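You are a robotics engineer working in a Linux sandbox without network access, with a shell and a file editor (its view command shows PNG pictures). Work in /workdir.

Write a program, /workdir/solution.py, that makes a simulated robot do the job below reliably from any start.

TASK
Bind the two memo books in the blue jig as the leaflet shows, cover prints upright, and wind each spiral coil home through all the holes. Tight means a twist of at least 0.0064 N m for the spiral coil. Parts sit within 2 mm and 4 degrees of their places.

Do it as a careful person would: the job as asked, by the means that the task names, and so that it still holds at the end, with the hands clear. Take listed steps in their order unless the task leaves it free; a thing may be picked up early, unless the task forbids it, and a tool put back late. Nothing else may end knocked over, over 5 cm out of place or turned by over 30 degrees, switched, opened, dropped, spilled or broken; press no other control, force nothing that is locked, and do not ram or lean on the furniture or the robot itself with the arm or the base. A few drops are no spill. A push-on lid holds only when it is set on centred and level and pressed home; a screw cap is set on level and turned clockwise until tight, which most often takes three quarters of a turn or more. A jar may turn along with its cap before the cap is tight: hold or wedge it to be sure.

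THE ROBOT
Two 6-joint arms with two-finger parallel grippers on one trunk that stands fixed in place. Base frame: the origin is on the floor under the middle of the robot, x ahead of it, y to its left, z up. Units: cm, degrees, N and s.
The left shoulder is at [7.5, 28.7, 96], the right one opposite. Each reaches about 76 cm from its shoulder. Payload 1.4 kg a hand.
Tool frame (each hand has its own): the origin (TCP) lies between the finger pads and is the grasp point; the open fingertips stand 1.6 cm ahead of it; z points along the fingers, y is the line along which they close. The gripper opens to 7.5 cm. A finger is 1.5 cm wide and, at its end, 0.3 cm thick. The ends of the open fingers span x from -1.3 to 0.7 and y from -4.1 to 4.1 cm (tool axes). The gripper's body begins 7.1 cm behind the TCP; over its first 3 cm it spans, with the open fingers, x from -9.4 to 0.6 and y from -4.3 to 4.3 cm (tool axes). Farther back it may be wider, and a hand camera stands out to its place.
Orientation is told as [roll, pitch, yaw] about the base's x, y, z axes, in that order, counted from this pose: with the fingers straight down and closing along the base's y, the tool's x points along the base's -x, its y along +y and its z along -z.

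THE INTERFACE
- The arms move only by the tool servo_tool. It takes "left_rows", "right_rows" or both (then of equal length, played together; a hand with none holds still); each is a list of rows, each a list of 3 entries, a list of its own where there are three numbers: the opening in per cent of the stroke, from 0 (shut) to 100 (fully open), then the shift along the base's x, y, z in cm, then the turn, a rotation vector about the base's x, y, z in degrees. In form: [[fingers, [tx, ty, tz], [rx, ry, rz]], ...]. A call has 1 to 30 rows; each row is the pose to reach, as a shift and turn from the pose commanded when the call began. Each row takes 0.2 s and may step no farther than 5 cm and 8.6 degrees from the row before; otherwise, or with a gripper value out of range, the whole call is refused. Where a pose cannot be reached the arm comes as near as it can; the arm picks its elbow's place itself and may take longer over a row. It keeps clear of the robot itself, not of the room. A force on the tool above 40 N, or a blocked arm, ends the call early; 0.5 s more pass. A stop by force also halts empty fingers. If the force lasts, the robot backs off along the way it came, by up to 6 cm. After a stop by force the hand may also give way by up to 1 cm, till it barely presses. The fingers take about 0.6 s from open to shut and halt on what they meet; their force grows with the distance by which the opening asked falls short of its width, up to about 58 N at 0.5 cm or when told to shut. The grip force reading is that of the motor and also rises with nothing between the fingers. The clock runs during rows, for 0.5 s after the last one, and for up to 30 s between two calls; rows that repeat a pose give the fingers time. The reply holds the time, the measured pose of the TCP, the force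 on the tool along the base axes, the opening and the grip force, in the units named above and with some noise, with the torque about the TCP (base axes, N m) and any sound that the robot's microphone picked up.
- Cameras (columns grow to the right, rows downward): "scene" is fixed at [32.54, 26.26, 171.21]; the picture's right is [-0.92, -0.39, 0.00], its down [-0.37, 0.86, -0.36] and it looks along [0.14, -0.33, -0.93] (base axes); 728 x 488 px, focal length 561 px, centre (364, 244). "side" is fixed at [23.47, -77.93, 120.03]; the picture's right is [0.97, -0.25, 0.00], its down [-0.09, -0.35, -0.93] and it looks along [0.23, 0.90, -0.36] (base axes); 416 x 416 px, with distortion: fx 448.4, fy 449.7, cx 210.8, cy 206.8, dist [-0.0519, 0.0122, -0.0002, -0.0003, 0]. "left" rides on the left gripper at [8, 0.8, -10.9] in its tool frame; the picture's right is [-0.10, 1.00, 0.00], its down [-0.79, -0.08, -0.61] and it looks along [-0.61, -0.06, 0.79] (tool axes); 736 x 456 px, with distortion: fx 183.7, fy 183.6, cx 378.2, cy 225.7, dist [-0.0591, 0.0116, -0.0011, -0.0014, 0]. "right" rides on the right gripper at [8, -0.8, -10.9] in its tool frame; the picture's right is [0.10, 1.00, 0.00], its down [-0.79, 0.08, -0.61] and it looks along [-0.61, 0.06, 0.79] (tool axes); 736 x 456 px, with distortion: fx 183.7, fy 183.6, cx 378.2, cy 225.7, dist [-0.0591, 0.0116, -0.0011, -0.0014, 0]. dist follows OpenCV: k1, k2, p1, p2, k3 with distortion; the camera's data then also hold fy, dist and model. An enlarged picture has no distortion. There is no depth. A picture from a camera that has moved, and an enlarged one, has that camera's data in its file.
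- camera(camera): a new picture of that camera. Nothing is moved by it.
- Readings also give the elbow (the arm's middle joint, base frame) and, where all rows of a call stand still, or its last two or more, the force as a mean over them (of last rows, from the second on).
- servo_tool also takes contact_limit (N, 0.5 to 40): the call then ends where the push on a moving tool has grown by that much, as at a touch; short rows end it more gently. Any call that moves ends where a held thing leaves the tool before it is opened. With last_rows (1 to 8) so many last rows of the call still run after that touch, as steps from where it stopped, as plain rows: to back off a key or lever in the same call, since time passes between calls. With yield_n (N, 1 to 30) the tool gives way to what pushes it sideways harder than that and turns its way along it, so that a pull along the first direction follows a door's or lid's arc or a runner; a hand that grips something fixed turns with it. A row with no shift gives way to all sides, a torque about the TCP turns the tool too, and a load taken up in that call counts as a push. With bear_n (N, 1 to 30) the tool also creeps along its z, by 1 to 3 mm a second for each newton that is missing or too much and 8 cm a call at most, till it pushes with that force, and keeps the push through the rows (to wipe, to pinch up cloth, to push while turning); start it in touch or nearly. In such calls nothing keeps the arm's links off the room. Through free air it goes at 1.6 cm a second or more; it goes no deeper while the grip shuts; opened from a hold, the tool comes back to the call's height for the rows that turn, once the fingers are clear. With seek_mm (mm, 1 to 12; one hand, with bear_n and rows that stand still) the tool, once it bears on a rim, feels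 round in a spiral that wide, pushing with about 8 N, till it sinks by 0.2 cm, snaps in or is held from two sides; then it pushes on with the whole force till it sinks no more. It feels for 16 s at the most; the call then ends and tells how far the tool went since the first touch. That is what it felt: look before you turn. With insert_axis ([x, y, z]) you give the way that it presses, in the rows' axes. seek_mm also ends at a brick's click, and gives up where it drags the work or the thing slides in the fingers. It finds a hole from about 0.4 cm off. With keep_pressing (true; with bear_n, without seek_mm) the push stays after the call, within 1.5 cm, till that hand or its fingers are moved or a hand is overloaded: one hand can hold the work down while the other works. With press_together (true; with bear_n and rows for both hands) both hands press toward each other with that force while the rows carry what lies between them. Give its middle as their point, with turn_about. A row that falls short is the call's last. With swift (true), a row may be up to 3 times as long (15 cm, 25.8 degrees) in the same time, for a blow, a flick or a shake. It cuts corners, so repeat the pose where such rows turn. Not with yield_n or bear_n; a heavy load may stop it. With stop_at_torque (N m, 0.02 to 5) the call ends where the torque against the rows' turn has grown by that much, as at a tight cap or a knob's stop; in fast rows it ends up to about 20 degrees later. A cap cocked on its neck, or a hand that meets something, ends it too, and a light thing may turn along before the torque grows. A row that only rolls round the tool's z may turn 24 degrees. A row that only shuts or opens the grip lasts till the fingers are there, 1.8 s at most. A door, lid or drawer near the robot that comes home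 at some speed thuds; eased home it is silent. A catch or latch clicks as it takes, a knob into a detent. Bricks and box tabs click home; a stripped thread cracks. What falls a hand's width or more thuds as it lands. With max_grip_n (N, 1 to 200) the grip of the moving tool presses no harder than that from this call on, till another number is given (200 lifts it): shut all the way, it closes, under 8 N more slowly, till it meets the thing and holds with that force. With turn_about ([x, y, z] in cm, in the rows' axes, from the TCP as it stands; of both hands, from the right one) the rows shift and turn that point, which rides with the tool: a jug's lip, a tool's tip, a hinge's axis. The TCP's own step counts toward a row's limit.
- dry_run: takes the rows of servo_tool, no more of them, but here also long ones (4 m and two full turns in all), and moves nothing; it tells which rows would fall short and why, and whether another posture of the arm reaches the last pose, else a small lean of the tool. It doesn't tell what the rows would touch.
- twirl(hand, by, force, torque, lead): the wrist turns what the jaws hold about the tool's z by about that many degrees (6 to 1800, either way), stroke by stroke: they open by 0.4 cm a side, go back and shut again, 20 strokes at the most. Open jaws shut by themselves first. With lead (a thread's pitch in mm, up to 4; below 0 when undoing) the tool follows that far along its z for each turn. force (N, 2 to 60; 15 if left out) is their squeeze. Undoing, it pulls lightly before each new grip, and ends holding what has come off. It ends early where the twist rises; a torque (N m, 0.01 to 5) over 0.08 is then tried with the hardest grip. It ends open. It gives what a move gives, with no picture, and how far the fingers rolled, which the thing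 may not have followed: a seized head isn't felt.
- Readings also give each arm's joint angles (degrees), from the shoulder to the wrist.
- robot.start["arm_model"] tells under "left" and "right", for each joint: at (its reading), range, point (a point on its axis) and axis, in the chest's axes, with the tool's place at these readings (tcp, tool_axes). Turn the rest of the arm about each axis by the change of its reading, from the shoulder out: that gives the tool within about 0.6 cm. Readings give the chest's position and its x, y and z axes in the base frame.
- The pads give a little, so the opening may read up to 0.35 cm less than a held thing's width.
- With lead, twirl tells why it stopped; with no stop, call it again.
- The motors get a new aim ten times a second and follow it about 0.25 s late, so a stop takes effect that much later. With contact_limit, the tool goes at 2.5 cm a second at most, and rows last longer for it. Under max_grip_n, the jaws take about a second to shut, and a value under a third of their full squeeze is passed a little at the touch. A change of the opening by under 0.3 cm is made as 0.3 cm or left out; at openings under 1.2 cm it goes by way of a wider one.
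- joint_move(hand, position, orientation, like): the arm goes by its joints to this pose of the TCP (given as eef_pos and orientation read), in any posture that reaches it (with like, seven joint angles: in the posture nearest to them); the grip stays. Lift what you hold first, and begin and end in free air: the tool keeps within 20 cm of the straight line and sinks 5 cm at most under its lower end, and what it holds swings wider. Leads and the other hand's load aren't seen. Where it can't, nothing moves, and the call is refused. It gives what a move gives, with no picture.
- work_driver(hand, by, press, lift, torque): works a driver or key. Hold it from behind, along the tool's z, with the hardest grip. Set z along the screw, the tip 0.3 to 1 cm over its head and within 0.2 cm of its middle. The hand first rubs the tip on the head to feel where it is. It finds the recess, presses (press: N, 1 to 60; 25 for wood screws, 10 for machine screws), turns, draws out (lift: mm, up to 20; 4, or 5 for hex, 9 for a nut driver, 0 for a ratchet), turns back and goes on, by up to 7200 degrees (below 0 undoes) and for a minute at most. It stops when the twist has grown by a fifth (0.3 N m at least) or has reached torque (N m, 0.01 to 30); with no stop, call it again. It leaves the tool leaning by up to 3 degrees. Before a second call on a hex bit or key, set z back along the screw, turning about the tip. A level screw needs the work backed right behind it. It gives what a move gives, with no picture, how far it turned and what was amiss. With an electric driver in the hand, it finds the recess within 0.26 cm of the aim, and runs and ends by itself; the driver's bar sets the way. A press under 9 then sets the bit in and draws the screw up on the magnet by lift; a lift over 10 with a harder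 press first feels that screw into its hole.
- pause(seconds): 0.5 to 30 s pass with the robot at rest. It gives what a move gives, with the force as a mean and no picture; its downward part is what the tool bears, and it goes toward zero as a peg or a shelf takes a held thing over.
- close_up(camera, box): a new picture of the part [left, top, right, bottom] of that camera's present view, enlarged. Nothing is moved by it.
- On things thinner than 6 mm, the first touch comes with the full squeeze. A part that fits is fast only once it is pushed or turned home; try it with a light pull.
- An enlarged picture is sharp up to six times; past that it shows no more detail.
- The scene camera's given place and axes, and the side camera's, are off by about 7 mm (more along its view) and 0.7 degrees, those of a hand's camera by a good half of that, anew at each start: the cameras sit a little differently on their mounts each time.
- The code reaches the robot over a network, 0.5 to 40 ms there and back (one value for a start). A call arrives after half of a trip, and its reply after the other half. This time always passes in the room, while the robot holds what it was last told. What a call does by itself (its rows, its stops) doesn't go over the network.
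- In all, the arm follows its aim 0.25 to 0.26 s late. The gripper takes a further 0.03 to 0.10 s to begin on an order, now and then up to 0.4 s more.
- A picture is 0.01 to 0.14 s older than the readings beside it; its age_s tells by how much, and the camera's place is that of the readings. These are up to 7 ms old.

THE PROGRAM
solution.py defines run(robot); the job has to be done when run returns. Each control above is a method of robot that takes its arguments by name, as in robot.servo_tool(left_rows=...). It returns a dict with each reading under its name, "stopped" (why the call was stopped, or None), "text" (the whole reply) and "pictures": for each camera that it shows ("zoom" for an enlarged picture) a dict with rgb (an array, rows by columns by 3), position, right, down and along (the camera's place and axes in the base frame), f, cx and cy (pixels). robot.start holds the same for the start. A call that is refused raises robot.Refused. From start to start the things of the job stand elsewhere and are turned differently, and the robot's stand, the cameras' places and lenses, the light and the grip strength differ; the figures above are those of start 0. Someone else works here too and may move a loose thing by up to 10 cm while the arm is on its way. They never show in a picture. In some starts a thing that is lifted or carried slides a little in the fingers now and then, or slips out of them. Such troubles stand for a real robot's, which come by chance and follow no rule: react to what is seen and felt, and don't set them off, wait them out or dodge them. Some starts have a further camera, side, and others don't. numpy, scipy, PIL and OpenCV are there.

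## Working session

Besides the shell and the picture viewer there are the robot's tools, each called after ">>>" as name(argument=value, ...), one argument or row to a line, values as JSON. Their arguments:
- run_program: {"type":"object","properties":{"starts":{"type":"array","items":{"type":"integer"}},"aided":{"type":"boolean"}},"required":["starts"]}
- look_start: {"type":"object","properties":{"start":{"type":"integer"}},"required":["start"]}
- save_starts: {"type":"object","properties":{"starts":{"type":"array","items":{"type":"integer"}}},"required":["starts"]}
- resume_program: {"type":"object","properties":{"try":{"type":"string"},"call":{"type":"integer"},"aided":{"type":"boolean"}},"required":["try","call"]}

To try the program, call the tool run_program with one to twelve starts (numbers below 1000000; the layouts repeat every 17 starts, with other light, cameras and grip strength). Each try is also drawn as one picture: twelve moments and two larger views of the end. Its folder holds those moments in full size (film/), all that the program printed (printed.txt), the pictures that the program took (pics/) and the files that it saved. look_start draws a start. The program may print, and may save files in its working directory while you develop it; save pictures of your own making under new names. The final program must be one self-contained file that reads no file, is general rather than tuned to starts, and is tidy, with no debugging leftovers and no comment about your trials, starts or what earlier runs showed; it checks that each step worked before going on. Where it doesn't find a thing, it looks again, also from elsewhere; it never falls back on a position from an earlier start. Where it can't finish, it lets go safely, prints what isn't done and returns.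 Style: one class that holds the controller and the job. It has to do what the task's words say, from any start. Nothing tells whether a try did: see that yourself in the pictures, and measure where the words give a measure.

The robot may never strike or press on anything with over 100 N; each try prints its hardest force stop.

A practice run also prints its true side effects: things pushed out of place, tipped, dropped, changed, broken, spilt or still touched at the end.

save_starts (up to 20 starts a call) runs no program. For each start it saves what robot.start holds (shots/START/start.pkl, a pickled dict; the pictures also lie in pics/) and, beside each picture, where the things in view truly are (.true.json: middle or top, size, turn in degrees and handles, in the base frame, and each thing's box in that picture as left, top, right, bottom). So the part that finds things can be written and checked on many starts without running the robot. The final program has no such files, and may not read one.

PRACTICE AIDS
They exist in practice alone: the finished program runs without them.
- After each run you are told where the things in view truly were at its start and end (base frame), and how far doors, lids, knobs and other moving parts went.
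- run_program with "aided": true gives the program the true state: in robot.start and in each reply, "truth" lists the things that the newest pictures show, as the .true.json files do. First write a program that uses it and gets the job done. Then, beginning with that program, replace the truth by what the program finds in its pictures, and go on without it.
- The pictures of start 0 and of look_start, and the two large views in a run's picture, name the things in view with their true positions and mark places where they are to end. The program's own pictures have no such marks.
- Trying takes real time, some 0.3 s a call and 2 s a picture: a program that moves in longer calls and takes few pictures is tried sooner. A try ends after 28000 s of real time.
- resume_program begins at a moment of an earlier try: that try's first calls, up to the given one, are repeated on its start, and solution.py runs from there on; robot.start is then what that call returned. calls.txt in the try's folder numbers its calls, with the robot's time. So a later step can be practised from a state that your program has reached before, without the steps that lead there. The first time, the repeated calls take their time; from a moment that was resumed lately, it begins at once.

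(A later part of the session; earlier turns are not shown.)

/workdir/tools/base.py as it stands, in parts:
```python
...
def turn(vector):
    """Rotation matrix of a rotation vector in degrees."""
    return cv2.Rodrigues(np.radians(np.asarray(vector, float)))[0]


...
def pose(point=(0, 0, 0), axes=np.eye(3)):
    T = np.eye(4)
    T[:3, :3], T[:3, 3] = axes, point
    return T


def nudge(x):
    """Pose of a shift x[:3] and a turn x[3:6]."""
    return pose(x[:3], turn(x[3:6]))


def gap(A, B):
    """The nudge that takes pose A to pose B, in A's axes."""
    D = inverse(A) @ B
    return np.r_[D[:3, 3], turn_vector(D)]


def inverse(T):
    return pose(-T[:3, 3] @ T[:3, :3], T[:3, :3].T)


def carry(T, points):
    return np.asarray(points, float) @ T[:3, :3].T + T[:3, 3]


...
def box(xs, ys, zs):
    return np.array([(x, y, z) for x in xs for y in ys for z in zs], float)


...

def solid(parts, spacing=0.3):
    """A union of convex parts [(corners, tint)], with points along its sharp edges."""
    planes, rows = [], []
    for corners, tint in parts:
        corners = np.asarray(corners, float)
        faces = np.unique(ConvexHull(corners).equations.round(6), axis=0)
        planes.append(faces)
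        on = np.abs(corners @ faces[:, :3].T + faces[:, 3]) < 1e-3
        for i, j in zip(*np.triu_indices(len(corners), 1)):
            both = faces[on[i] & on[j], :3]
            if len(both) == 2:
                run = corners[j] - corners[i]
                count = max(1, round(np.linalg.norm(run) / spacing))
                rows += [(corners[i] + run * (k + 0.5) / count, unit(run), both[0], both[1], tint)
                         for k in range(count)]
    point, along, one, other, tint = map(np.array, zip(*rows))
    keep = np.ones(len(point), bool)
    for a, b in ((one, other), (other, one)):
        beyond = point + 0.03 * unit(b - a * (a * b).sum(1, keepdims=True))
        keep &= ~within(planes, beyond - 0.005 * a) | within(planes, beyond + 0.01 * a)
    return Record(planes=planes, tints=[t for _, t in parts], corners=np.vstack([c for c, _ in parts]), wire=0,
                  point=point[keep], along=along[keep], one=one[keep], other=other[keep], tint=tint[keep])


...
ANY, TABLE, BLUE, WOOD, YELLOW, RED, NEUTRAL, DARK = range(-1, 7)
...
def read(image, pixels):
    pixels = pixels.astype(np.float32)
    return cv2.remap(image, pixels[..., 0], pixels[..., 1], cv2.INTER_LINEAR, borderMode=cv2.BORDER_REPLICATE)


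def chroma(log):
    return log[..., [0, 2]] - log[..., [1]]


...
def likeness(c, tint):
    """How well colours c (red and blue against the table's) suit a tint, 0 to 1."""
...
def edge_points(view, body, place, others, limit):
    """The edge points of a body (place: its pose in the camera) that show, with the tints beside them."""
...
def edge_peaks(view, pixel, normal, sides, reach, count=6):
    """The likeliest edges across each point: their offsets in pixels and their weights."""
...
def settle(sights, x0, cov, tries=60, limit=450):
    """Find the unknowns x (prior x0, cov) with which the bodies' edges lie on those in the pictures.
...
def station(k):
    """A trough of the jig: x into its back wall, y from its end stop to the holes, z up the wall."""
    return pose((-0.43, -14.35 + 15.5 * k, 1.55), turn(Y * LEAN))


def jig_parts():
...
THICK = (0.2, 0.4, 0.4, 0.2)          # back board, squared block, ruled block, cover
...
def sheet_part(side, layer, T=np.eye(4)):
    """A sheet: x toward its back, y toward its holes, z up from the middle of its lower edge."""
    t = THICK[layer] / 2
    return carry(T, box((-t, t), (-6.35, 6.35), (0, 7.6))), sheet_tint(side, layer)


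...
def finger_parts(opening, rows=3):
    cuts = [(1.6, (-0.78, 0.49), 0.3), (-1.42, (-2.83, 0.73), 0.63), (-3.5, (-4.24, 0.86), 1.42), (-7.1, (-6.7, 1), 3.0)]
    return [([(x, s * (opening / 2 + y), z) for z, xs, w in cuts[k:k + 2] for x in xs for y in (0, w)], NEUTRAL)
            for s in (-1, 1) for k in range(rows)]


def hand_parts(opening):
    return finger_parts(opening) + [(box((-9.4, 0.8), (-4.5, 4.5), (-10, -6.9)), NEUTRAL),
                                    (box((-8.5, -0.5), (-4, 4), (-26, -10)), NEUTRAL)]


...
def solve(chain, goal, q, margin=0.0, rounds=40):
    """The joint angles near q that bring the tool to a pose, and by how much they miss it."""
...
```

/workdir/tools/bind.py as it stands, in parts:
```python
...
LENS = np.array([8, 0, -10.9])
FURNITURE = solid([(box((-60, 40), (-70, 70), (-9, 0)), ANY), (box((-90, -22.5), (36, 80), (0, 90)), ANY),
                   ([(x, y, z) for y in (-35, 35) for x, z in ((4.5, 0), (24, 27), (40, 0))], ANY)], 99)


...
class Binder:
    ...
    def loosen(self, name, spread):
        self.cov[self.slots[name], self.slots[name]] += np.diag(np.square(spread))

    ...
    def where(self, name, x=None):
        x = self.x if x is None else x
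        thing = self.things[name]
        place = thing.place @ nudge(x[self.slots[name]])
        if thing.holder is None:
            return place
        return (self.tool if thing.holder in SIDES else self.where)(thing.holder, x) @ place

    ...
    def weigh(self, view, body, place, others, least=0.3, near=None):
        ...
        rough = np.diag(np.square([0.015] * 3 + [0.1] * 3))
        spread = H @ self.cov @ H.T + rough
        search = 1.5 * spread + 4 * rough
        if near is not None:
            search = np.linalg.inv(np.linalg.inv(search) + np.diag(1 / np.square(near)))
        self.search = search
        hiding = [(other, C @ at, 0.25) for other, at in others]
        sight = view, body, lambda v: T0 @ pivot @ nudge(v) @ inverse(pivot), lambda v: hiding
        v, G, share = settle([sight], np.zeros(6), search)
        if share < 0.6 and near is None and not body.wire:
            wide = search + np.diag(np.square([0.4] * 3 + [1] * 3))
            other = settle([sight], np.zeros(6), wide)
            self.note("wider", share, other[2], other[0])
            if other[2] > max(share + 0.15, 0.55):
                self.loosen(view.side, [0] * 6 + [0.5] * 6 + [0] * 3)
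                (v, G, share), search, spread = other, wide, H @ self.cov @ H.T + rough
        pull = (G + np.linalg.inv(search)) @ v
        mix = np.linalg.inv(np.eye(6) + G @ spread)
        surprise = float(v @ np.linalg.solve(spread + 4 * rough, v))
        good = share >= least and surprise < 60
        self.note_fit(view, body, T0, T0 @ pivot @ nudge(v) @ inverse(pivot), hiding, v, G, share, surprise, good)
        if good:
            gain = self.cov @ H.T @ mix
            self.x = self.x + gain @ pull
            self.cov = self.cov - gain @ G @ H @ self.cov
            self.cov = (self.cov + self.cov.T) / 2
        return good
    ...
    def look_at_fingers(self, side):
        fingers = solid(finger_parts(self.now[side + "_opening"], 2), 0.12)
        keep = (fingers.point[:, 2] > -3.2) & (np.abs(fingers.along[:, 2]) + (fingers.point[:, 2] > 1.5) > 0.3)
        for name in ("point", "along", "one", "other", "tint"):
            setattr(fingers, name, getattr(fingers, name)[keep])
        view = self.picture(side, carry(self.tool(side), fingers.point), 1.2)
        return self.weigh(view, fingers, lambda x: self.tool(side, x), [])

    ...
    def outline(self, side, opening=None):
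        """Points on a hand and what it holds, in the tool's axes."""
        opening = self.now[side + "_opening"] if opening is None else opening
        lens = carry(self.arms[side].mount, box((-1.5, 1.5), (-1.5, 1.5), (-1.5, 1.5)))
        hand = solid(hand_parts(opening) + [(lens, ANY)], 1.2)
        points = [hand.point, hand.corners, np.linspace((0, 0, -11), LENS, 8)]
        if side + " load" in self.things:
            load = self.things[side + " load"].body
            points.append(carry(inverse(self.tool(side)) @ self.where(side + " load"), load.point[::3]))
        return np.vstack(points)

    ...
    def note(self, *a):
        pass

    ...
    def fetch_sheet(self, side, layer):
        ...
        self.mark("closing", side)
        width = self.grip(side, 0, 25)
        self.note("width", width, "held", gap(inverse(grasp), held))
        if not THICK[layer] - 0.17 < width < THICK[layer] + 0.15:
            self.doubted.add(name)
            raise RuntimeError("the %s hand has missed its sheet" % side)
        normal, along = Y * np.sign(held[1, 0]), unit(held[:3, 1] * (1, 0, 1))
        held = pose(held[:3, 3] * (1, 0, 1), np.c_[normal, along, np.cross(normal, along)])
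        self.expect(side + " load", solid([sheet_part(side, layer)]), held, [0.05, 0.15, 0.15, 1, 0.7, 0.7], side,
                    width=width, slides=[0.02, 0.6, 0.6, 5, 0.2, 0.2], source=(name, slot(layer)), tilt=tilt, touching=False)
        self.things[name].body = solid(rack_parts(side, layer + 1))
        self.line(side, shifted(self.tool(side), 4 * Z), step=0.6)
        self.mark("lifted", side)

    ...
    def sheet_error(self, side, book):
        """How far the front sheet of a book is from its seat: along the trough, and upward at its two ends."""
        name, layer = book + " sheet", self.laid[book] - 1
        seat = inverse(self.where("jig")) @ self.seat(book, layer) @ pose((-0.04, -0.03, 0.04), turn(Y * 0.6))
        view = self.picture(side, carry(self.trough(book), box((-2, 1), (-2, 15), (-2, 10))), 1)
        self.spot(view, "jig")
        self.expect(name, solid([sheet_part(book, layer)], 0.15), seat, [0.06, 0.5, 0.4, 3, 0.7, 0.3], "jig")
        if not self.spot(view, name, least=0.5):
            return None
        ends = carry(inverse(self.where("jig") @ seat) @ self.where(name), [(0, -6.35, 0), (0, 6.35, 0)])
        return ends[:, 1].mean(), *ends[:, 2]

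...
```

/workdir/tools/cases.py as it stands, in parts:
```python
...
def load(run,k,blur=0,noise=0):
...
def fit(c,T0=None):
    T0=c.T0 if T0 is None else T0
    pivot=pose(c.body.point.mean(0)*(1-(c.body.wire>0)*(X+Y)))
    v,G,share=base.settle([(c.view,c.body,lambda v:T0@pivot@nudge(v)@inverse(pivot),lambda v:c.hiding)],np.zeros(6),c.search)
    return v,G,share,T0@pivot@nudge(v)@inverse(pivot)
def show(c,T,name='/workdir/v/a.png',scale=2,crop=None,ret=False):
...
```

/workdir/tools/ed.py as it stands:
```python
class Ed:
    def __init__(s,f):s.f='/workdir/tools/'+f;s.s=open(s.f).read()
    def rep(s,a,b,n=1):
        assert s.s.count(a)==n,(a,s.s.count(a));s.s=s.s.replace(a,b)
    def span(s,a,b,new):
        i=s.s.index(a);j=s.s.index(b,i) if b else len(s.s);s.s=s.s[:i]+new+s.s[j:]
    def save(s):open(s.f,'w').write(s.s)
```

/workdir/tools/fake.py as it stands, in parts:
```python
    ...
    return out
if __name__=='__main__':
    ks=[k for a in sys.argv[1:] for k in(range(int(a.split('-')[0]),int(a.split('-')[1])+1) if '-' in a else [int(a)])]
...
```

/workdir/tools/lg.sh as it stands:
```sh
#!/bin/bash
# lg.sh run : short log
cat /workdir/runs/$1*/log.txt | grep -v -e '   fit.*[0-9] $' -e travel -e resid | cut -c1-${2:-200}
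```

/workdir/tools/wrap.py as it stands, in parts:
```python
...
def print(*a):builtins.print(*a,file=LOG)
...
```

```bash
cd /workdir; tools/lg.sh 056_start19 170 | sed -n 1,60p; grep 'left sheet' runs/056_start19/log.txt | head -8 | cut -c1-170
```

```text
== step finding the jig and the parts call 0 t=0.0
   seek jig 0.88 49.4 6.4 0
   seek left rack 0.81 29.25 32.13 0
   seek right rack 0.79 29.9 -8.66 18
   seek peg board 0.88 26.03 12.68 9
== step laying the back board of the left book call 32 t=56.1
   plan left 0 0.01 [28, 1] 0 -14
   wider 0.59 0.59 [-0.32  0.1   0.06 -0.1  -0.18  0.33]
   wider 0.55 0.56 [-0.03 -0.15 -0.03  0.05 -0.05 -0.21]
== closing left call 41 t=68.4
   width 0.06 held [ 0.09 -0.48  0.04 -0.4   0.18 -0.06]
== lifted left call 43 t=72.6
   wider 0.56 0.56 [ 0.17  0.35 -0.19  0.17  0.52 -0.09]
== over left call 49 t=77.8
   down [ -0.14  -0.16   0.18   0.06 -28.55   0.03] floor 0.1
== down left call 57 t=88.9
== laid left call 59 t=94.0
   plan press 0.06 [14, 28, 0]
   wider 0.57 0.58 [ 0.15  0.01  0.18  0.61 -0.17 -0.03]
== pressed left call 65 t=103.9
   error left 0 [0.28 0.15 0.11]
   touch 0.76 left [array([7.18, 2.3 ]), (np.float64(7.175639860920326), 0), (6, 0), (6.7, 0), array([6.7, 2.3])]
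   plan press 0.01 [14, 28, 0]
   wider 0.57 0.56 [ 0.09 -0.46  0.25  0.19  0.04 -0.22]
== pressed left call 84 t=142.6
   touch 0.1 left [array([-0.86,  2.75]), (np.float64(-0.8588124307462224), np.float64(0.4542398334961969)), (np.float64(-0.8588124307462224), -0.6), (np.float64(-0.85881
   wider 0.58 0.59 [-0.07  0.04 -0.03  0.43 -0.57  0.02]
   error left 0 [0.25 0.15 0.11]
   touch 0.76 left [array([7.15, 2.3 ]), (np.float64(7.154330763364486), 0), (6, 0), (6.7, 0), array([6.7, 2.3])]
   plan press 0.02 [14, 28, 0]
   wider 0.54 0.56 [ 0.19 -0.3   0.63 -1.73 -0.15  0.06]
== pressed left call 114 t=199.4
   touch 0.08 left [array([-0.77,  2.75]), (np.float64(-0.769009542596162), np.float64(0.45333880491877176)), (np.float64(-0.769009542596162), -0.6), (np.float64(-0.76900
   wider 0.59 0.6 [-0.04  0.1   0.05  0.42 -0.46  0.04]
   wider 0.59 0.59 [-0.29  0.37  1.27 -0.04 -0.44 -0.28]
   error left 0 [0.25 1.09 1.11]
   touch 0.77 left [array([7.15, 2.3 ]), (np.float64(7.150022484415755), 0), (6, 0), (6.7, 0), array([6.7, 2.3])]
   plan press 0.02 [14, 28, 0]
   wider 0.54 0.56 [ 0.13 -0.34  0.16  0.24  0.23 -0.12]
== pressed left call 144 t=256.1
   touch 0.07 left [array([0.06, 3.71]), (np.float64(0.06410439184822102), np.float64(1.4131851548270047)), (np.float64(0.06410439184822102), -0.6), (np.float64(0.0641043
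   wider 0.59 0.59 [-0.04  0.01  0.1   0.2  -0.47 -0.03]
   wider 0.59 0.6 [ 0.08 -0.39 -0.17 -0.26  0.51 -0.17]
   error left 0 [0.23 1.12 1.13]
   touch 0.77 left [array([7.13, 2.3 ]), (np.float64(7.134185070833231), 0), (6, 0), (6.7, 0), array([6.7, 2.3])]
   plan press 0.02 [14, 28, 0]
   wider 0.54 0.57 [ 0.19 -0.25  0.69 -2.02 -0.13  0.07]
== pressed left call 174 t=313.6
   touch 0.07 left [array([0.04, 3.73]), (np.float64(0.03921295255549477), np.float64(1.4313717150052119)), (np.float64(0.03921295255549477), -0.6), (np.float64(0.0392129
   wider 0.59 0.6 [-0.09  0.02  0.1   0.23 -0.4  -0.06]
   wider 0.58 0.59 [-0.19  0.28  1.22  0.08 -0.4  -0.53]
   error left 0 [0.21 1.1  1.14]
   touch 0.76 left [array([7.11, 2.3 ]), (np.float64(7.114970610893467), 0), (6, 0), (6.7, 0), array([6.7, 2.3])]
   plan press 0.02 [14, 28, 0]
   wider 0.54 0.54 [ 0.13 -0.31  0.12  0.26  0.35 -0.11]
== pressed left call 204 t=371.2
   touch 0.07 left [array([0.11, 3.74]), (np.float64(0.10959313851497639), np.float64(1.4390336093829783)), (np.float64(0.10959313851497639), -0.6), (np.float64(0.1095931
   wider 0.59 0.59 [-0.11  0.05  0.11  0.27 -0.4  -0.01]
   TROUBLE a sheet of the left book isn't in its seat
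   plan press 0.03 [14, 28, 0]
   fit29 l left sheet [-0.15  0.31  0.16 -0.21 -0.88 -0.57] sd [0.53 0.32 0.25 0.91 1.63 1.61] share 0.87 surprise 5 
   fit34 l left sheet [-0.15  0.29  0.17 -0.18 -0.84 -0.54] sd [0.53 0.32 0.25 0.91 1.63 1.59] share 0.86 surprise 5 
   fit39 l left sheet [-0.14  0.27  1.15  0.13 -0.42 -0.59] sd [0.12 0.07 0.08 0.24 0.45 0.4 ] share 0.59 surprise 13 
   fit44 l left sheet [-0.11  0.24  1.16  0.05 -0.6  -0.71] sd [0.13 0.08 0.08 0.24 0.45 0.42] share 0.61 surprise 13 
   fit49 l left sheet [-0.11  0.22  1.15  0.18 -0.52 -0.65] sd [0.13 0.08 0.08 0.25 0.46 0.42] share 0.58 surprise 12 
   fit55 l left sheet [-0.1   0.2   1.2  -0.01 -0.5  -0.68] sd [0.14 0.08 0.08 0.26 0.47 0.46] share 0.63 surprise 13 
   fit60 l left sheet [-0.14  0.23  1.17  0.15 -0.32 -0.57] sd [0.12 0.08 0.08 0.24 0.46 0.4 ] share 0.58 surprise 13 
   fit65 l left sheet [-0.14  0.23  0.17 -0.26 -0.76 -0.57] sd [0.57 0.35 0.27 0.99 1.88 1.7 ] share 0.93 surprise 5 
```

```bash
cd /workdir; cat tools/fm.py | head -20; python3 tools/fm.py 056_start19 2 0.8 28-29 38-39
```

```text
import sys,glob,cv2,numpy as np
# fm.py run cols scale pattern|numbers...
run=sorted(glob.glob(f'/workdir/runs/{sys.argv[1]}*'))[0];cols=int(sys.argv[2]);sc=float(sys.argv[3]);fs=[]
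for a in sys.argv[4:]:
    if a.replace('-','').isdigit():
        r=[int(v) for v in a.split('-')];fs+=[f'{run}/fit{k:03d}.jpg' for k in range(r[0],r[-1]+1)]
    else:fs+=sorted(glob.glob(f'{run}/{a}'))
M=[]
for f in fs:
    im=cv2.imread(f)
    if im is None:continue
    k=min(736/im.shape[1],456/im.shape[0])*sc;im=cv2.resize(im,None,fx=k,fy=k,interpolation=cv2.INTER_AREA)
    m=np.zeros((int(456*sc)+2,int(736*sc)+2,3),'u1');m[:im.shape[0],:im.shape[1]]=im;M.append(m)
M+=[M[0]*0]*(-len(M)%cols)
cv2.imwrite('/workdir/v/a.png',np.vstack([np.hstack(M[i:i+cols]) for i in range(0,len(M),cols)]))
```

View /workdir/v/a.png

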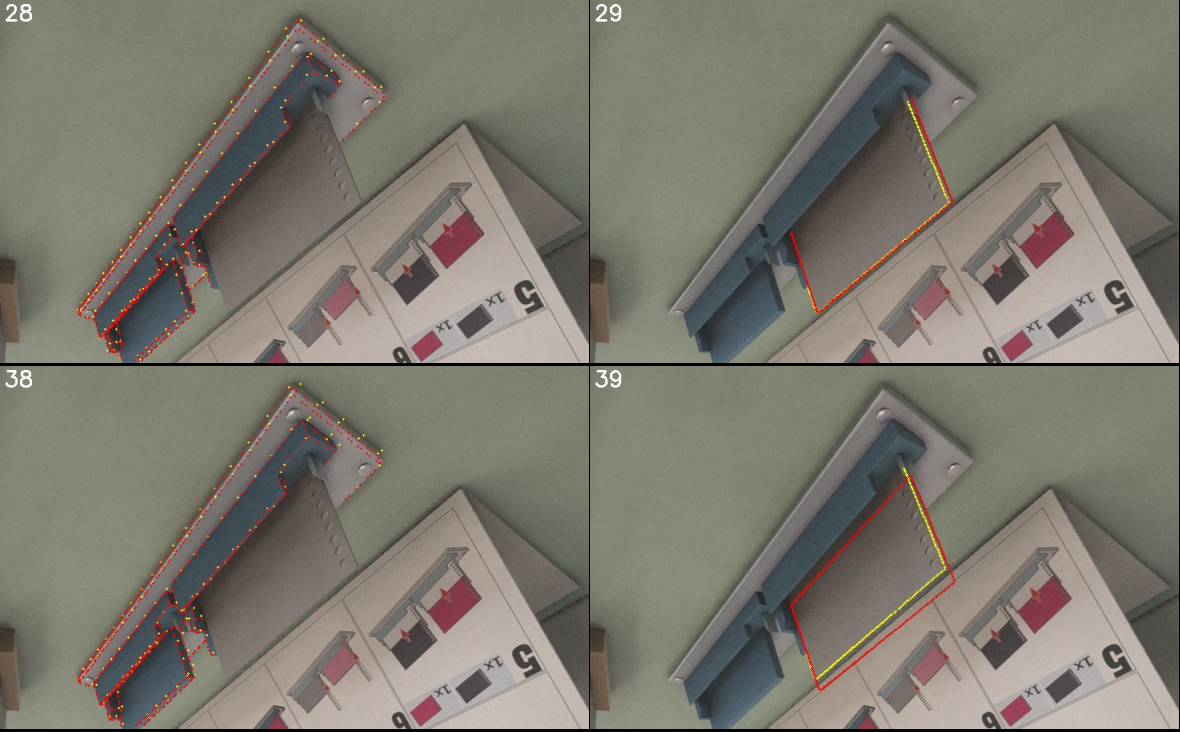

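```bash
cd /workdir; grep -e 'fit2[0-9] ' -e 'fit3[0-9] ' runs/056_start19/log.txt | cut -c1-170; cat tools/cases.py; python3 - <<'E'
import cv2
im=cv2.imread('/workdir/runs/056_start19/fit028.jpg')[0:330,170:500]
b=cv2.imread('/workdir/runs/056_start19/fit029.jpg')[0:330,170:500]
import numpy as np
cv2.imwrite('/workdir/v/a.png',cv2.resize(np.hstack([im,b]),None,fx=2,fy=2,interpolation=cv2.INTER_CUBIC))
E
```

```text
   fit20 r left load [ 0.01 -0.18 -0.04  0.29 -0.26  0.09] sd [0.18 0.32 0.31 0.5  0.39 0.26] share 1.00 surprise 0 
   fit21 r jig [ 0.04  0.03 -0.06  0.05  0.21  0.02] sd [0.06 0.08 0.08 0.12 0.22 0.15] share 0.62 surprise 1 
   fit22 r left load [ 0.18 -0.29  0.2  -0.24 -0.16 -0.13] sd [0.12 0.26 0.24 0.4  0.26 0.2 ] share 1.00 surprise 3 
   fit23 l jig [ 0.04 -0.02  0.06 -0.01 -0.18 -0.04] sd [0.02 0.02 0.06 0.29 0.2  0.08] share 0.63 surprise 1 
   fit24 l left load [-0.02  0.28 -0.29 -0.11  0.31  0.38] sd [0.1  0.68 0.99 4.03 0.65 0.41] share 0.75 surprise 7 
   fit25 r jig [ 0.01 -0.04 -0.01  0.02 -0.03  0.03] sd [0.04 0.05 0.06 0.13 0.23 0.12] share 0.71 surprise 1 
   fit26 r left load [ 0.08 -0.24  0.11 -0.28 -0.1  -0.17] sd [0.87 1.96 1.54 2.87 1.47 1.54] share 0.67 surprise 1 
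   fit27 l jig [ 0.16  0.01  0.23  0.24 -0.33 -0.01] sd [0.02 0.02 0.1  0.44 0.33 0.08] share 0.57 surprise 4 
   fit28 l jig [ 0.25 -0.18 -0.13 -0.1   0.1  -0.06] sd [0.04 0.04 0.06 0.22 0.32 0.13] share 0.62 surprise 3 
   fit29 l left sheet [-0.15  0.31  0.16 -0.21 -0.88 -0.57] sd [0.53 0.32 0.25 0.91 1.63 1.61] share 0.87 surprise 5 
   fit30 l jig [-0.09  0.23 -0.09  0.26 -0.89 -0.05] sd [0.01 0.02 0.02 0.12 0.17 0.04] share 0.78 surprise 9 
   fit31 l jig [ 0.1  -0.45  0.39 -0.42 -0.18 -0.16] sd [0.02 0.02 0.15 0.64 0.34 0.1 ] share 0.57 surprise 2 
   fit32 l jig [-0.07  0.05 -0.03  0.39 -0.42  0.03] sd [0.01 0.02 0.04 0.23 0.19 0.08] share 0.58 surprise 3 
   fit33 l jig [ 0.21 -0.39 -0.08 -0.3   0.11 -0.22] sd [0.04 0.04 0.06 0.23 0.33 0.14] share 0.60 surprise 4 
   fit34 l left sheet [-0.15  0.29  0.17 -0.18 -0.84 -0.54] sd [0.53 0.32 0.25 0.91 1.63 1.59] share 0.86 surprise 5 
   fit35 l jig [ 0.01  0.28  0.03  0.26 -0.72 -0.02] sd [0.01 0.02 0.02 0.13 0.17 0.04] share 0.79 surprise 5 
   fit36 l jig [ 0.15 -0.35  0.28 -0.25 -0.16 -0.11] sd [0.02 0.02 0.11 0.5  0.36 0.08] share 0.54 surprise 2 
   fit37 l jig [-0.04  0.09  0.06  0.38 -0.35  0.05] sd [0.01 0.02 0.04 0.22 0.19 0.07] share 0.59 surprise 2 
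   fit38 l jig [ 0.11 -0.42 -0.08 -0.29  0.28 -0.17] sd [0.04 0.04 0.06 0.22 0.32 0.13] share 0.60 surprise 4 
   fit39 l left sheet [-0.14  0.27  1.15  0.13 -0.42 -0.59] sd [0.12 0.07 0.08 0.24 0.45 0.4 ] share 0.59 surprise 13 
import pickle,glob,sys
sys.path.insert(0,'/workdir/tools')
import base
from base import *
np.set_printoptions(precision=2,suppress=True,linewidth=200)
def load(run,k,blur=0,noise=0):
    f=glob.glob(f'/workdir/runs/{run}*/case{k:03d}.pkl')
    if not f:return None
    v,body,T0,T,hiding,search,name=pickle.load(open(f[0],'rb'))
    rgb=cv2.imdecode(v['rgb'],1)
    if blur:rgb=np.clip(cv2.GaussianBlur(rgb.astype('f4'),(0,0),blur)+np.random.default_rng(k).normal(0,noise,rgb.shape),0,255).astype('u1')
    w=base.view_of(dict(rgb=rgb,right=X,down=Y,along=Z,position=[0,0,0],f=1,cx=0,cy=0))
    for n in('place','dist','f','centre','size','table','side'):setattr(w,n,v[n])
    return Record(view=w,body=body,T0=T0,T=T,hiding=hiding,search=search,name=name,k=k)
def fit(c,T0=None):
    T0=c.T0 if T0 is None else T0
    pivot=pose(c.body.point.mean(0)*(1-(c.body.wire>0)*(X+Y)))
    v,G,share=base.settle([(c.view,c.body,lambda v:T0@pivot@nudge(v)@inverse(pivot),lambda v:c.hiding)],np.zeros(6),c.search)
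    return v,G,share,T0@pivot@nudge(v)@inverse(pivot)
def show(c,T,name='/workdir/v/a.png',scale=2,crop=None,ret=False):
    point,pixel,normal,sides=base.edge_points(c.view,c.body,T,c.hiding,450)
    off,w=base.edge_peaks(c.view,pixel,normal,sides,6)
    im=cv2.resize(((c.view.rgb/255.)**.8*255).astype('u1'),None,fx=scale,fy=scale,interpolation=cv2.INTER_CUBIC)
    tot=(w*np.exp(-.5*(off/.9)**2)).sum(1)
    for p,n,o,ww,t in zip(pixel,normal,off,w,tot):
        q=lambda p:tuple(np.round((p+.5)*scale-.5).astype(int).tolist())
        cv2.circle(im,q(p),2,(0,255,0) if t>.15 else (255,0,0),-1)
        if t<=.15 and ww[0]>.15:cv2.line(im,q(p),q(p+o[0]*n),(255,255,0),1)
    if crop:im=im[crop[1]*scale:crop[3]*scale,crop[0]*scale:crop[2]*scale]
    if ret:return im
    cv2.imwrite(name,im[...,::-1])
```

View /workdir/v/a.png

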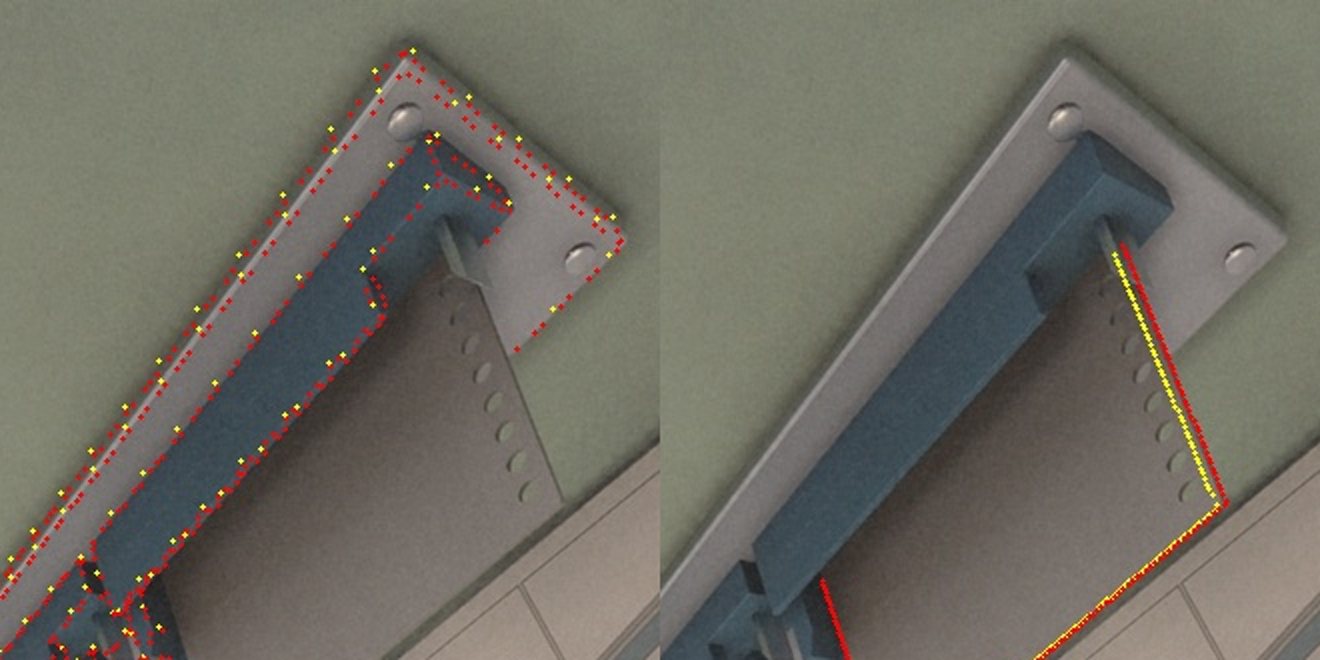

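```bash
cd /workdir/tools; export OMP_NUM_THREADS=1 OPENBLAS_NUM_THREADS=1; python3 - <<'E'
from cases import *
c=load('056_start19',28)
print(np.sqrt(np.diag(c.search)),inverse(c.T0)[:3,3],c.view.f,c.view.grain)
v,G,sh,T=fit(c);print(v,sh)
S=c.search
for d in([0,.3,0,0,0,0],[0,0,.4,0,0,0],[0,.3,.4,0,0,0]):
    c.search=S*.3;v2,G,sh,T2=fit(c,T@nudge(np.array(d,float)));print(d,gap(T,T2),sh)
c.search=S*6;v2,G,sh,T2=fit(c);print(gap(T,T2),sh)
show(c,T,scale=2,crop=(80,0,500,456))
E
```

```text
[0.71 0.59 0.64 0.61 1.02 0.79] [-21.09  26.94  31.8 ] [634.5 634.5] 2.31904
[ 0.25 -0.18 -0.13 -0.1   0.1  -0.06] 0.62
[0, 0.3, 0, 0, 0, 0] [ 0.01 -0.02 -0.02 -0.16  0.04 -0.12] 0.6155555555555555
[0, 0, 0.4, 0, 0, 0] [-0.04  0.03  0.03  0.14  0.27  0.03] 0.6422222222222222
[0, 0.3, 0.4, 0, 0, 0] [-0.19  0.29  0.24  0.11  0.27 -0.03] 0.6088888888888889
[ 0.01 -0.01 -0.02  0.02  0.12 -0.01] 0.6377777777777778
```

View /workdir/v/a.png

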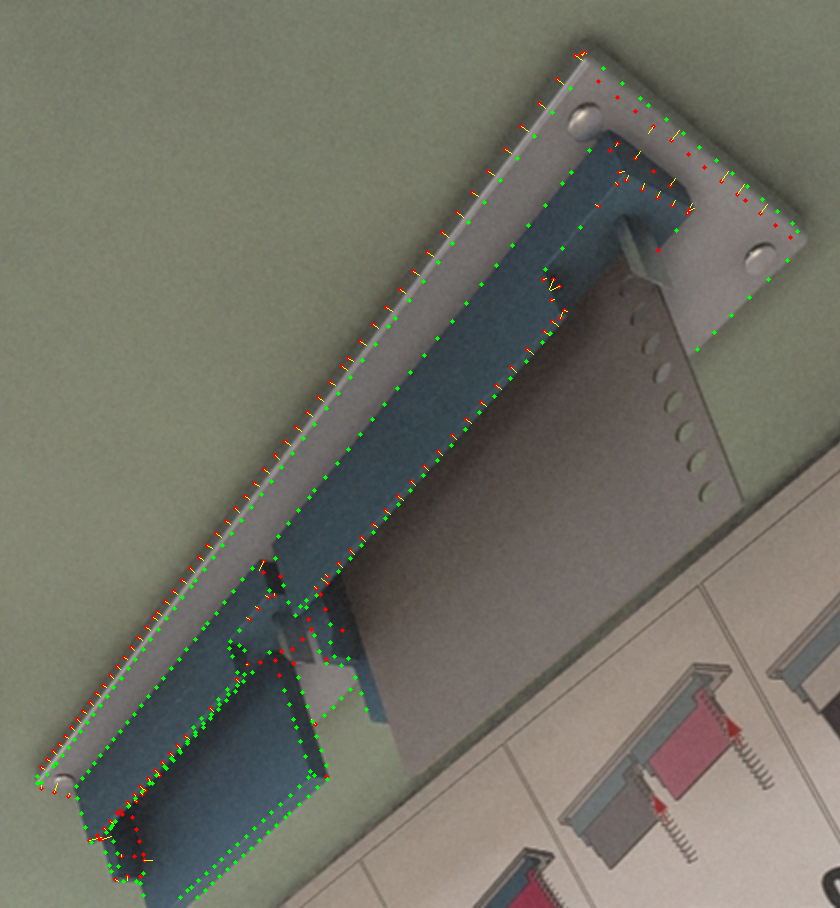

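```bash
cd /workdir/tools; export OMP_NUM_THREADS=1 OPENBLAS_NUM_THREADS=1; cat > t_seat.py <<'E'
from cases import *
import re,copy
def pairs():
    P=[]
    for run in sorted(glob.glob('/workdir/runs/05[06-9]_*')+glob.glob('/workdir/runs/06*')):
        last={};L=open(run+'/log.txt').read().split('\n');r=run.split('/')[-1]
        for i,l in enumerate(L):
            m=re.match(r'\s+error (\w+) (\d) \[',l)
            if m:
                k=[int(x.group(1)) for x in (re.match(r'\s+fit(\d+) . \w+ sheet',t) for t in L[max(0,i-3):i]) if x]
                if k:
                    if r=='056_start19':
                        if len([p for p in P if p[0]==r])<4:P.append((r,k[-1],m.group(1),int(m.group(2))))
                    else:last[m.group(1),int(m.group(2))]=k[-1]
        P+=[(r,k,*key) for key,k in last.items()]
    return P
def subset(b,keep):
    b=copy.copy(b)
    for n in('point','along','one','other','tint'):setattr(b,n,getattr(b,n)[keep])
    return b
def evaluate(a):
    (r,k,side,layer),name=a
    j,s=load(r,k-1),load(r,k)
    if j is None or j.name!='jig':return np.full(5,np.nan)
    j.body=VAR[name]
    v,G,sh,T=fit(j)
    seat=station(side=='left')@pose((-sum(THICK[:layer])-THICK[layer]/2,6.4,0))@pose((-0.04,-0.03,0.04),turn(Y*.6))
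    s.hiding=[(b,T if len(b.planes)>9 else at,m) for b,at,m in s.hiding]
    v,G,sh2,Ts=fit(s,T@seat);e=carry(inverse(T@seat)@Ts,[(0,-6.35,0),(0,6.35,0)])
    return e[:,1].mean(),*e[:,2],v[0],sh
full=solid(jig_parts());plate=full.tint==NEUTRAL
lng=np.abs(full.along[:,1])>.9;idx=np.arange(len(plate))
dense=solid(jig_parts(),.15);dl=np.abs(dense.along[:,1])>.9;di=np.arange(len(dl));dp=dense.tint==NEUTRAL
VAR={'full':full,'blue':subset(full,~plate),'nobottom':subset(full,~plate|(full.point[:,2]>.1)),
 'blue cross':subset(dense,~dp&(~dl|(di%3==0))),'all cross':subset(dense,np.where(dp,di%np.where(dl,12,4)==0,~dl|(di%3==0)))}
if __name__=='__main__':
    from multiprocessing import Pool
    P=pairs();print(len(P))
    with Pool(2) as p:
        for name in sys.argv[1:] or VAR:
            R=np.array(p.map(evaluate,[(x,name) for x in P]));ok=~np.isnan(R[:,0])
            print(name,'median',np.nanmedian(R,0),'mad',1.48*np.nanmedian(np.abs(R-np.nanmedian(R,0)),0),'sd',np.nanstd(R,0))
            for x,r in zip(P,R):
                if abs(r[0])>.16 or max(abs(r[1:3]))>.2:print('     ',x,r)
E
time python3 t_seat.py
```

```text
49
full median [-0.01 -0.05 -0.04 -0.08  0.64] mad [0.07 0.05 0.04 0.07 0.05] sd [0.09 0.25 0.25 0.07 0.04]
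      ('050_start5', 91, 'left', 2) [-0.01 -0.18 -0.23  0.    0.65]
      ('056_start19', 29, 'left', 0) [ 0.3   0.19  0.14 -0.16  0.62]
      ('056_start19', 34, 'left', 0) [ 0.28  0.19  0.15 -0.16  0.6 ]
      ('056_start19', 39, 'left', 0) [ 0.29  1.14  1.16 -0.15  0.6 ]
      ('056_start19', 44, 'left', 0) [ 0.25  1.15  1.16 -0.11  0.59]
      ('056_start30', 85, 'left', 2) [-0.05 -0.2  -0.18  0.03  0.57]
      ('056_start30', 99, 'right', 2) [-0.2  -0.02 -0.07 -0.22  0.64]
blue median [ 0.01 -0.05 -0.04 -0.08  0.81] mad [0.06 0.04 0.04 0.06 0.05] sd [0.06 0.29 0.27 0.06 0.06]
      ('050_start5', 91, 'left', 2) [ 0.02 -0.16 -0.2  -0.03  0.83]
      ('056_start19', 34, 'left', 0) [ 0.12  1.17  1.02 -0.08  0.71]
      ('056_start19', 39, 'left', 0) [ 0.13  1.12  1.07 -0.08  0.72]
      ('056_start19', 44, 'left', 0) [ 0.1   1.08  1.05 -0.04  0.74]
      ('056_start30', 99, 'right', 2) [-0.19 -0.02 -0.08 -0.24  0.83]
nobottom median [-0.01 -0.06 -0.05 -0.07  0.78] mad [0.06 0.05 0.05 0.05 0.04] sd [0.07 0.29 0.27 0.07 0.05]
      ('050_start5', 91, 'left', 2) [ 0.02 -0.22 -0.12  0.05  0.8 ]
      ('056_start19', 29, 'left', 0) [ 0.17  0.1   0.06 -0.1   0.74]
      ('056_start19', 34, 'left', 0) [ 0.14  1.19  1.06 -0.12  0.72]
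      ('056_start19', 39, 'left', 0) [ 0.15  1.12  1.1  -0.11  0.73]
      ('056_start19', 44, 'left', 0) [ 0.12  1.08  1.08 -0.06  0.73]
      ('056_start30', 85, 'left', 2) [-0.05 -0.21 -0.18  0.03  0.68]
      ('056_start30', 99, 'right', 2) [-0.19 -0.01 -0.09 -0.22  0.78]
blue cross median [ 0.   -0.04 -0.02 -0.08  0.79] mad [0.05 0.04 0.04 0.06 0.06] sd [0.06 0.32 0.29 0.06 0.08]
      ('056_start19', 29, 'left', 0) [ 0.14  1.12  0.98 -0.09  0.7 ]
      ('056_start19', 34, 'left', 0) [ 0.12  1.16  1.02 -0.08  0.68]
      ('056_start19', 39, 'left', 0) [ 0.13  1.12  1.07 -0.08  0.68]
      ('056_start19', 44, 'left', 0) [ 0.1   1.07  1.04 -0.02  0.68]
      ('056_start30', 99, 'right', 2) [-0.19 -0.01 -0.07 -0.24  0.81]
all cross median [-0.01 -0.05 -0.04 -0.08  0.72] mad [0.05 0.04 0.05 0.05 0.06] sd [0.05 0.29 0.26 0.06 0.07]
      ('050_start5', 91, 'left', 2) [ 0.01 -0.14 -0.21 -0.02  0.74]
      ('056_start19', 34, 'left', 0) [ 0.11  1.15  1.01 -0.07  0.66]
      ('056_start19', 39, 'left', 0) [ 0.12  1.19  1.07 -0.1   0.65]
      ('056_start19', 44, 'left', 0) [ 0.09  1.06  1.03 -0.02  0.64]
real	0m25.420s
user	0m42.893s
sys	0m1.171s
```

```bash
cd /workdir/tools; export OMP_NUM_THREADS=1 OPENBLAS_NUM_THREADS=1; python3 - <<'E'
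from cases import *
c=load('056_start19',39)
point,pixel,normal,sides=edge_points(c.view,c.body,c.T0,c.hiding,450)
off,w=edge_peaks(c.view,pixel,normal,sides,25)
for i in range(0,len(point),12):print(point[i],sides[0][i],sides[1][i],off[i,:3],w[i,:3])
i=np.flatnonzero(point[:,2]>7.5)[40]
for t in range(-6,22,2):
    p=read(c.view.soft,(pixel[i]+t*normal[i])[None,None])[0,0];cc=chroma(np.log(p))-c.view.table;print(t,p,cc,likeness(cc,NEUTRAL).round(2))
E
```

```text
[-0.1  -6.35  5.29] 5 1 [ -0.66   6.65 -22.5 ] [0.44 0.02 0.  ]
[-0.1  -6.35  7.08] 5 -1 [ -0.42 -21.62 -24.5 ] [0.32 0.03 0.  ]
[ 0.1  -5.23  7.6 ] 5 -1 [ 0.83 16.97 14.48] [0.59 0.51 0.39]
[ 0.1  -3.44  7.6 ] 5 -1 [ 1.13 17.28 14.82] [0.56 0.53 0.48]
[ 0.1  -1.64  7.6 ] 5 -1 [ 1.04 17.79 15.16] [0.62 0.52 0.45]
[0.1  0.15 7.6 ] 5 -1 [ 1.05 18.25 15.81] [0.56 0.51 0.48]
[0.1  1.94 7.6 ] 5 -1 [18.88  0.8  16.32] [0.53 0.53 0.46]
[0.1  3.74 7.6 ] 5 -1 [ 0.96 19.34 16.91] [0.61 0.5  0.49]
[0.1  5.53 7.6 ] 5 -1 [ 1.12 20.   17.35] [0.64 0.56 0.49]
[0.1  6.35 1.12] 5 5 [ -0.94 -11.95  -5.2 ] [0.44 0.37 0.35]
[0.1  6.35 2.91] 5 5 [-5.22 13.05 15.9 ] [0.71 0.47 0.25]
[0.1  6.35 4.69] -1 5 [-5.13 13.82 16.6 ] [0.68 0.34 0.09]
[0.1  6.35 6.48] -1 5 [ -5.08  -2.4  -25.5 ] [0.6  0.56 0.  ]
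-6 [108.32 100.77  95.48] [0.11 0.11] 0.92
-4 [109.88 101.01  95.34] [0.12 0.1 ] 0.93
-2 [110.09  99.66  93.35] [0.14 0.1 ] 0.94
0 [104.46  95.93  86.11] [0.12 0.05] 0.8
2 [82.93 81.2  67.65] [ 0.06 -0.02] 0.11
4 [74.13 73.37 61.66] [ 0.05 -0.01] 0.11
6 [73.76 71.25 63.67] [0.07 0.05] 0.51
8 [93.9  86.77 79.04] [0.12 0.07] 0.84
10 [126.33 115.96 105.7 ] [0.12 0.07] 0.86
12 [132.85 120.72 109.44] [0.13 0.06] 0.87
14 [137.48 124.41 112.82] [0.14 0.06] 0.88
16 [128.7  115.23 104.67] [0.15 0.06] 0.91
18 [132.38 118.82 107.58] [0.15 0.06] 0.9
20 [141.58 127.22 115.01] [0.15 0.06] 0.89
```

```bash
cd /workdir/tools; python3 - <<'E'
from ed import *
e=Ed('base.py')
e.rep('''def solid(parts, spacing=0.3):
    """A union of convex parts [(corners, tint)], with points along its sharp edges."""''','''def solid(parts, spacing=0.13):
    """A union of convex parts [(corners, tint)], with points along its sharp edges, sparser along the long ones."""''')
e.rep("count = max(1, round(np.linalg.norm(run) / spacing))","count = max(1, round(np.linalg.norm(run) ** 0.5 / spacing))")
e.save()
e=Ed('bind.py')
e.span("        v, G, share = settle([sight], np.zeros(6), search)","        pull = (G + ",'''        v, G, share = settle([sight], np.zeros(6), search)
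        for other, lead in ((search / 12, 0.08), (search + np.diag(np.square([0.4] * 3 + [1] * 3)), 0.15)):
            if share < 0.66 and near is None and not body.wire:
                fit = settle([sight], np.zeros(6), other)
                if fit[2] > max(share + lead, 0.55):
                    self.note("second fit", lead, share, fit[2], fit[0])
                    (v, G, share), search = fit, other
        if v @ np.linalg.solve(spread + 4 * rough, v) > 25 and share > 0.66:
            self.loosen(view.side, [0] * 6 + [0.5] * 6 + [0] * 3)
            spread = H @ self.cov @ H.T + rough
''')
e.rep('solid(finger_parts(self.now[side + "_opening"], 2), 0.12)','solid(finger_parts(self.now[side + "_opening"], 2), 0.07)')
e.rep('solid(hand_parts(opening) + [(lens, ANY)], 1.2)','solid(hand_parts(opening) + [(lens, ANY)], 0.5)')
e.rep('solid([sheet_part(book, layer)], 0.15)','solid([sheet_part(book, layer)], 0.06)')
e.rep('solid([sheet_part(side, layer)]), held','solid([sheet_part(side, layer)], 0.09), held')
e.rep('''FURNITURE = solid([(box((-60, 40), (-70, 70), (-9, 0)), ANY), (box((-90, -22.5), (36, 80), (0, 90)), ANY),
                   ([(x, y, z) for y in (-35, 35) for x, z in ((4.5, 0), (24, 27), (40, 0))], ANY)], 99)
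''','''FURNITURE = solid([(corners, ANY) for corners in (                                  # in the jig's axes
    box((-60, 40), (-70, 70), (-9, 0)),                                             # table
    [(x, y, z) for y in (-35, 35) for x, z in ((4.5, 0), (24, 27), (40, 0))],       # leaflet
    box((-29, -22.5), (36, 41), (0, 90)), box((-90, -23), (36, 80), (0, 33)), box((-90, -23), (41, 80), (0, 90)))], 99)
''')
e.save()
e=Ed('t_seat.py')
e.span("full=solid","if __name__","VAR={'now':solid(jig_parts())}\nprint(len(VAR['now'].point))\n")
e.save()
E
export OMP_NUM_THREADS=1 OPENBLAS_NUM_THREADS=1; python3 t_seat.py; python3 fake.py 5 12 9 2 7 0| cut -c1-160; cd ..;  tools/lg.sh 056_start21 170 | grep -v wider | sed -n '/binding the right/,$p'
```

```text
1792
49
now median [ 0.01 -0.04 -0.03 -0.08  0.65] mad [0.07 0.04 0.05 0.06 0.07] sd [0.08 0.24 0.23 0.06 0.06]
      ('050_start5', 91, 'left', 2) [ 0.01 -0.15 -0.21 -0.01  0.64]
      ('056_start19', 29, 'left', 0) [ 0.23  0.16  0.11 -0.13  0.6 ]
      ('056_start19', 34, 'left', 0) [ 0.21  0.15  0.1  -0.12  0.59]
      ('056_start19', 39, 'left', 0) [ 0.22  1.11  1.13 -0.12  0.59]
      ('056_start19', 44, 'left', 0) [ 0.17  1.11  1.11 -0.08  0.6 ]
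      ('056_start30', 99, 'right', 2) [-0.19 -0.02 -0.07 -0.23  0.64]
5 [(52, 0, 0), (34, 18, 13), (34, -17, 8), (41, 0, 6)] Both books are bound. 11s
12 [(47, 0, 0), (34, 27, -6), (34, -25, -10), (38, -8, 23)] Both books are bound. 15s
9 [(57, 4, 0), (38, 30, 2), (39, -19, 4), (42, 13, 9)] Both books are bound. 15s
2 [(47, 10, 0), (30, 33, 3), (30, -9, 19), (27, 13, 7)] Both books are bound. 14s
     inding the jig and the parts travel/stand_by/survey travel tight 0.41
7 [(47, 10, 0), (34, 33, -11), (32, -12, -36), (35, 12, -10)] Both books are bound. 13s
0 [(62, 0, 0), (48, 20, 16), (45, -25, -8), (47, -4, 13)] Both books are bound. 13s
== step binding the right book call 388 t=749.1
   plan coil 2.24 ['left', 60, 3.2] 0 0
   width 1.7 foot -0.18
== picked left call 400 t=769.8
   watch 0.02 [72, 12, 8]
   edge 6.02 [-22.96  -8.79 -14.96]
   ends214 [-0.46  0.17] score 24
   fit216 r left load [0. 0. 0. 0. 0. 0.] sd [4.47 4.47 4.47 4.47 4.47 4.47] share 0.00 surprise 0 BAD
   edge 7.72 [-12.51  -9.24  -8.94]
   fit218 l left load [0. 0. 0. 0. 0. 0.] sd [4.47 4.47 4.47 4.47 4.47 4.47] share 0.00 surprise 0 BAD
   ends219 [-0.78  0.43] score 0
   fit221 r left load [0. 0. 0. 0. 0. 0.] sd [4.47 4.47 4.47 4.47 4.47 4.47] share 0.00 surprise 0 BAD
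== hover left call 415 t=794.0
   rake 425 -0.3 [-13.05  -8.96 -11.15] 
   rake 426 0.55 [-13.06  -9.27  -7.86] 
   rake 427 -0.55 [-13.01 -10.37  -8.37] 
   edge 7.72 [-20.91 -17.24  -7.48]
   fit223 l left load [0. 0. 0. 0. 0. 0.] sd [4.47 4.47 4.47 4.47 4.47 4.47] share 0.00 surprise 0 BAD
   ends224 [-0.78  0.43] score 0
   fit226 r left load [0. 0. 0. 0. 0. 0.] sd [4.47 4.47 4.47 4.47 4.47 4.47] share 0.00 surprise 0 BAD
   rake 448 -0.5 [ -8.29  -6.56 -10.79] 
   rake 449 0.55 [-8.42 -6.59 -7.83] 
   rake 450 -0.55 [-8.27 -7.78 -8.13] 
   edge 7.66 [-15.97 -14.1   -9.26]
   fit228 l left load [0. 0. 0. 0. 0. 0.] sd [4.47 4.47 4.47 4.47 4.47 4.47] share 0.00 surprise 0 BAD
   ends229 [-0.78  0.43] score 0
   fit231 r left load [0. 0. 0. 0. 0. 0.] sd [4.47 4.47 4.47 4.47 4.47 4.47] share 0.00 surprise 0 BAD
   rake 469 -0.7 [ -8.35  -6.37 -11.34] 
   rake 470 0.55 [-8.43 -6.53 -8.03] 
   rake 471 -0.55 [-8.19 -7.78 -8.34] 
   edge 7.54 [-15.83 -14.08  -9.12]
   fit233 l left load [0. 0. 0. 0. 0. 0.] sd [4.47 4.47 4.47 4.47 4.47 4.47] share 0.00 surprise 0 BAD
   ends234 [-0.78  0.43] score 0
   fit236 r left load [0. 0. 0. 0. 0. 0.] sd [4.47 4.47 4.47 4.47 4.47 4.47] share 0.00 surprise 0 BAD
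   rake 490 -0.8999999999999999 [ -8.38  -6.4  -11.65] 
   rake 491 0.55 [-8.46 -6.74 -7.95] 
   rake 492 -0.55 [-8.34 -7.86 -8.49] 
   edge 7.68 [-16.07 -14.05  -9.75]
   fit238 l left load [0. 0. 0. 0. 0. 0.] sd [4.47 4.47 4.47 4.47 4.47 4.47] share 0.00 surprise 0 BAD
   ends239 [-0.78  0.43] score 0
   fit241 r left load [0. 0. 0. 0. 0. 0.] sd [4.47 4.47 4.47 4.47 4.47 4.47] share 0.00 surprise 0 BAD
   TROUBLE the coil doesn't catch in the right book
   TROUBLE row 9 steps farther than a row can; nothing moved
```

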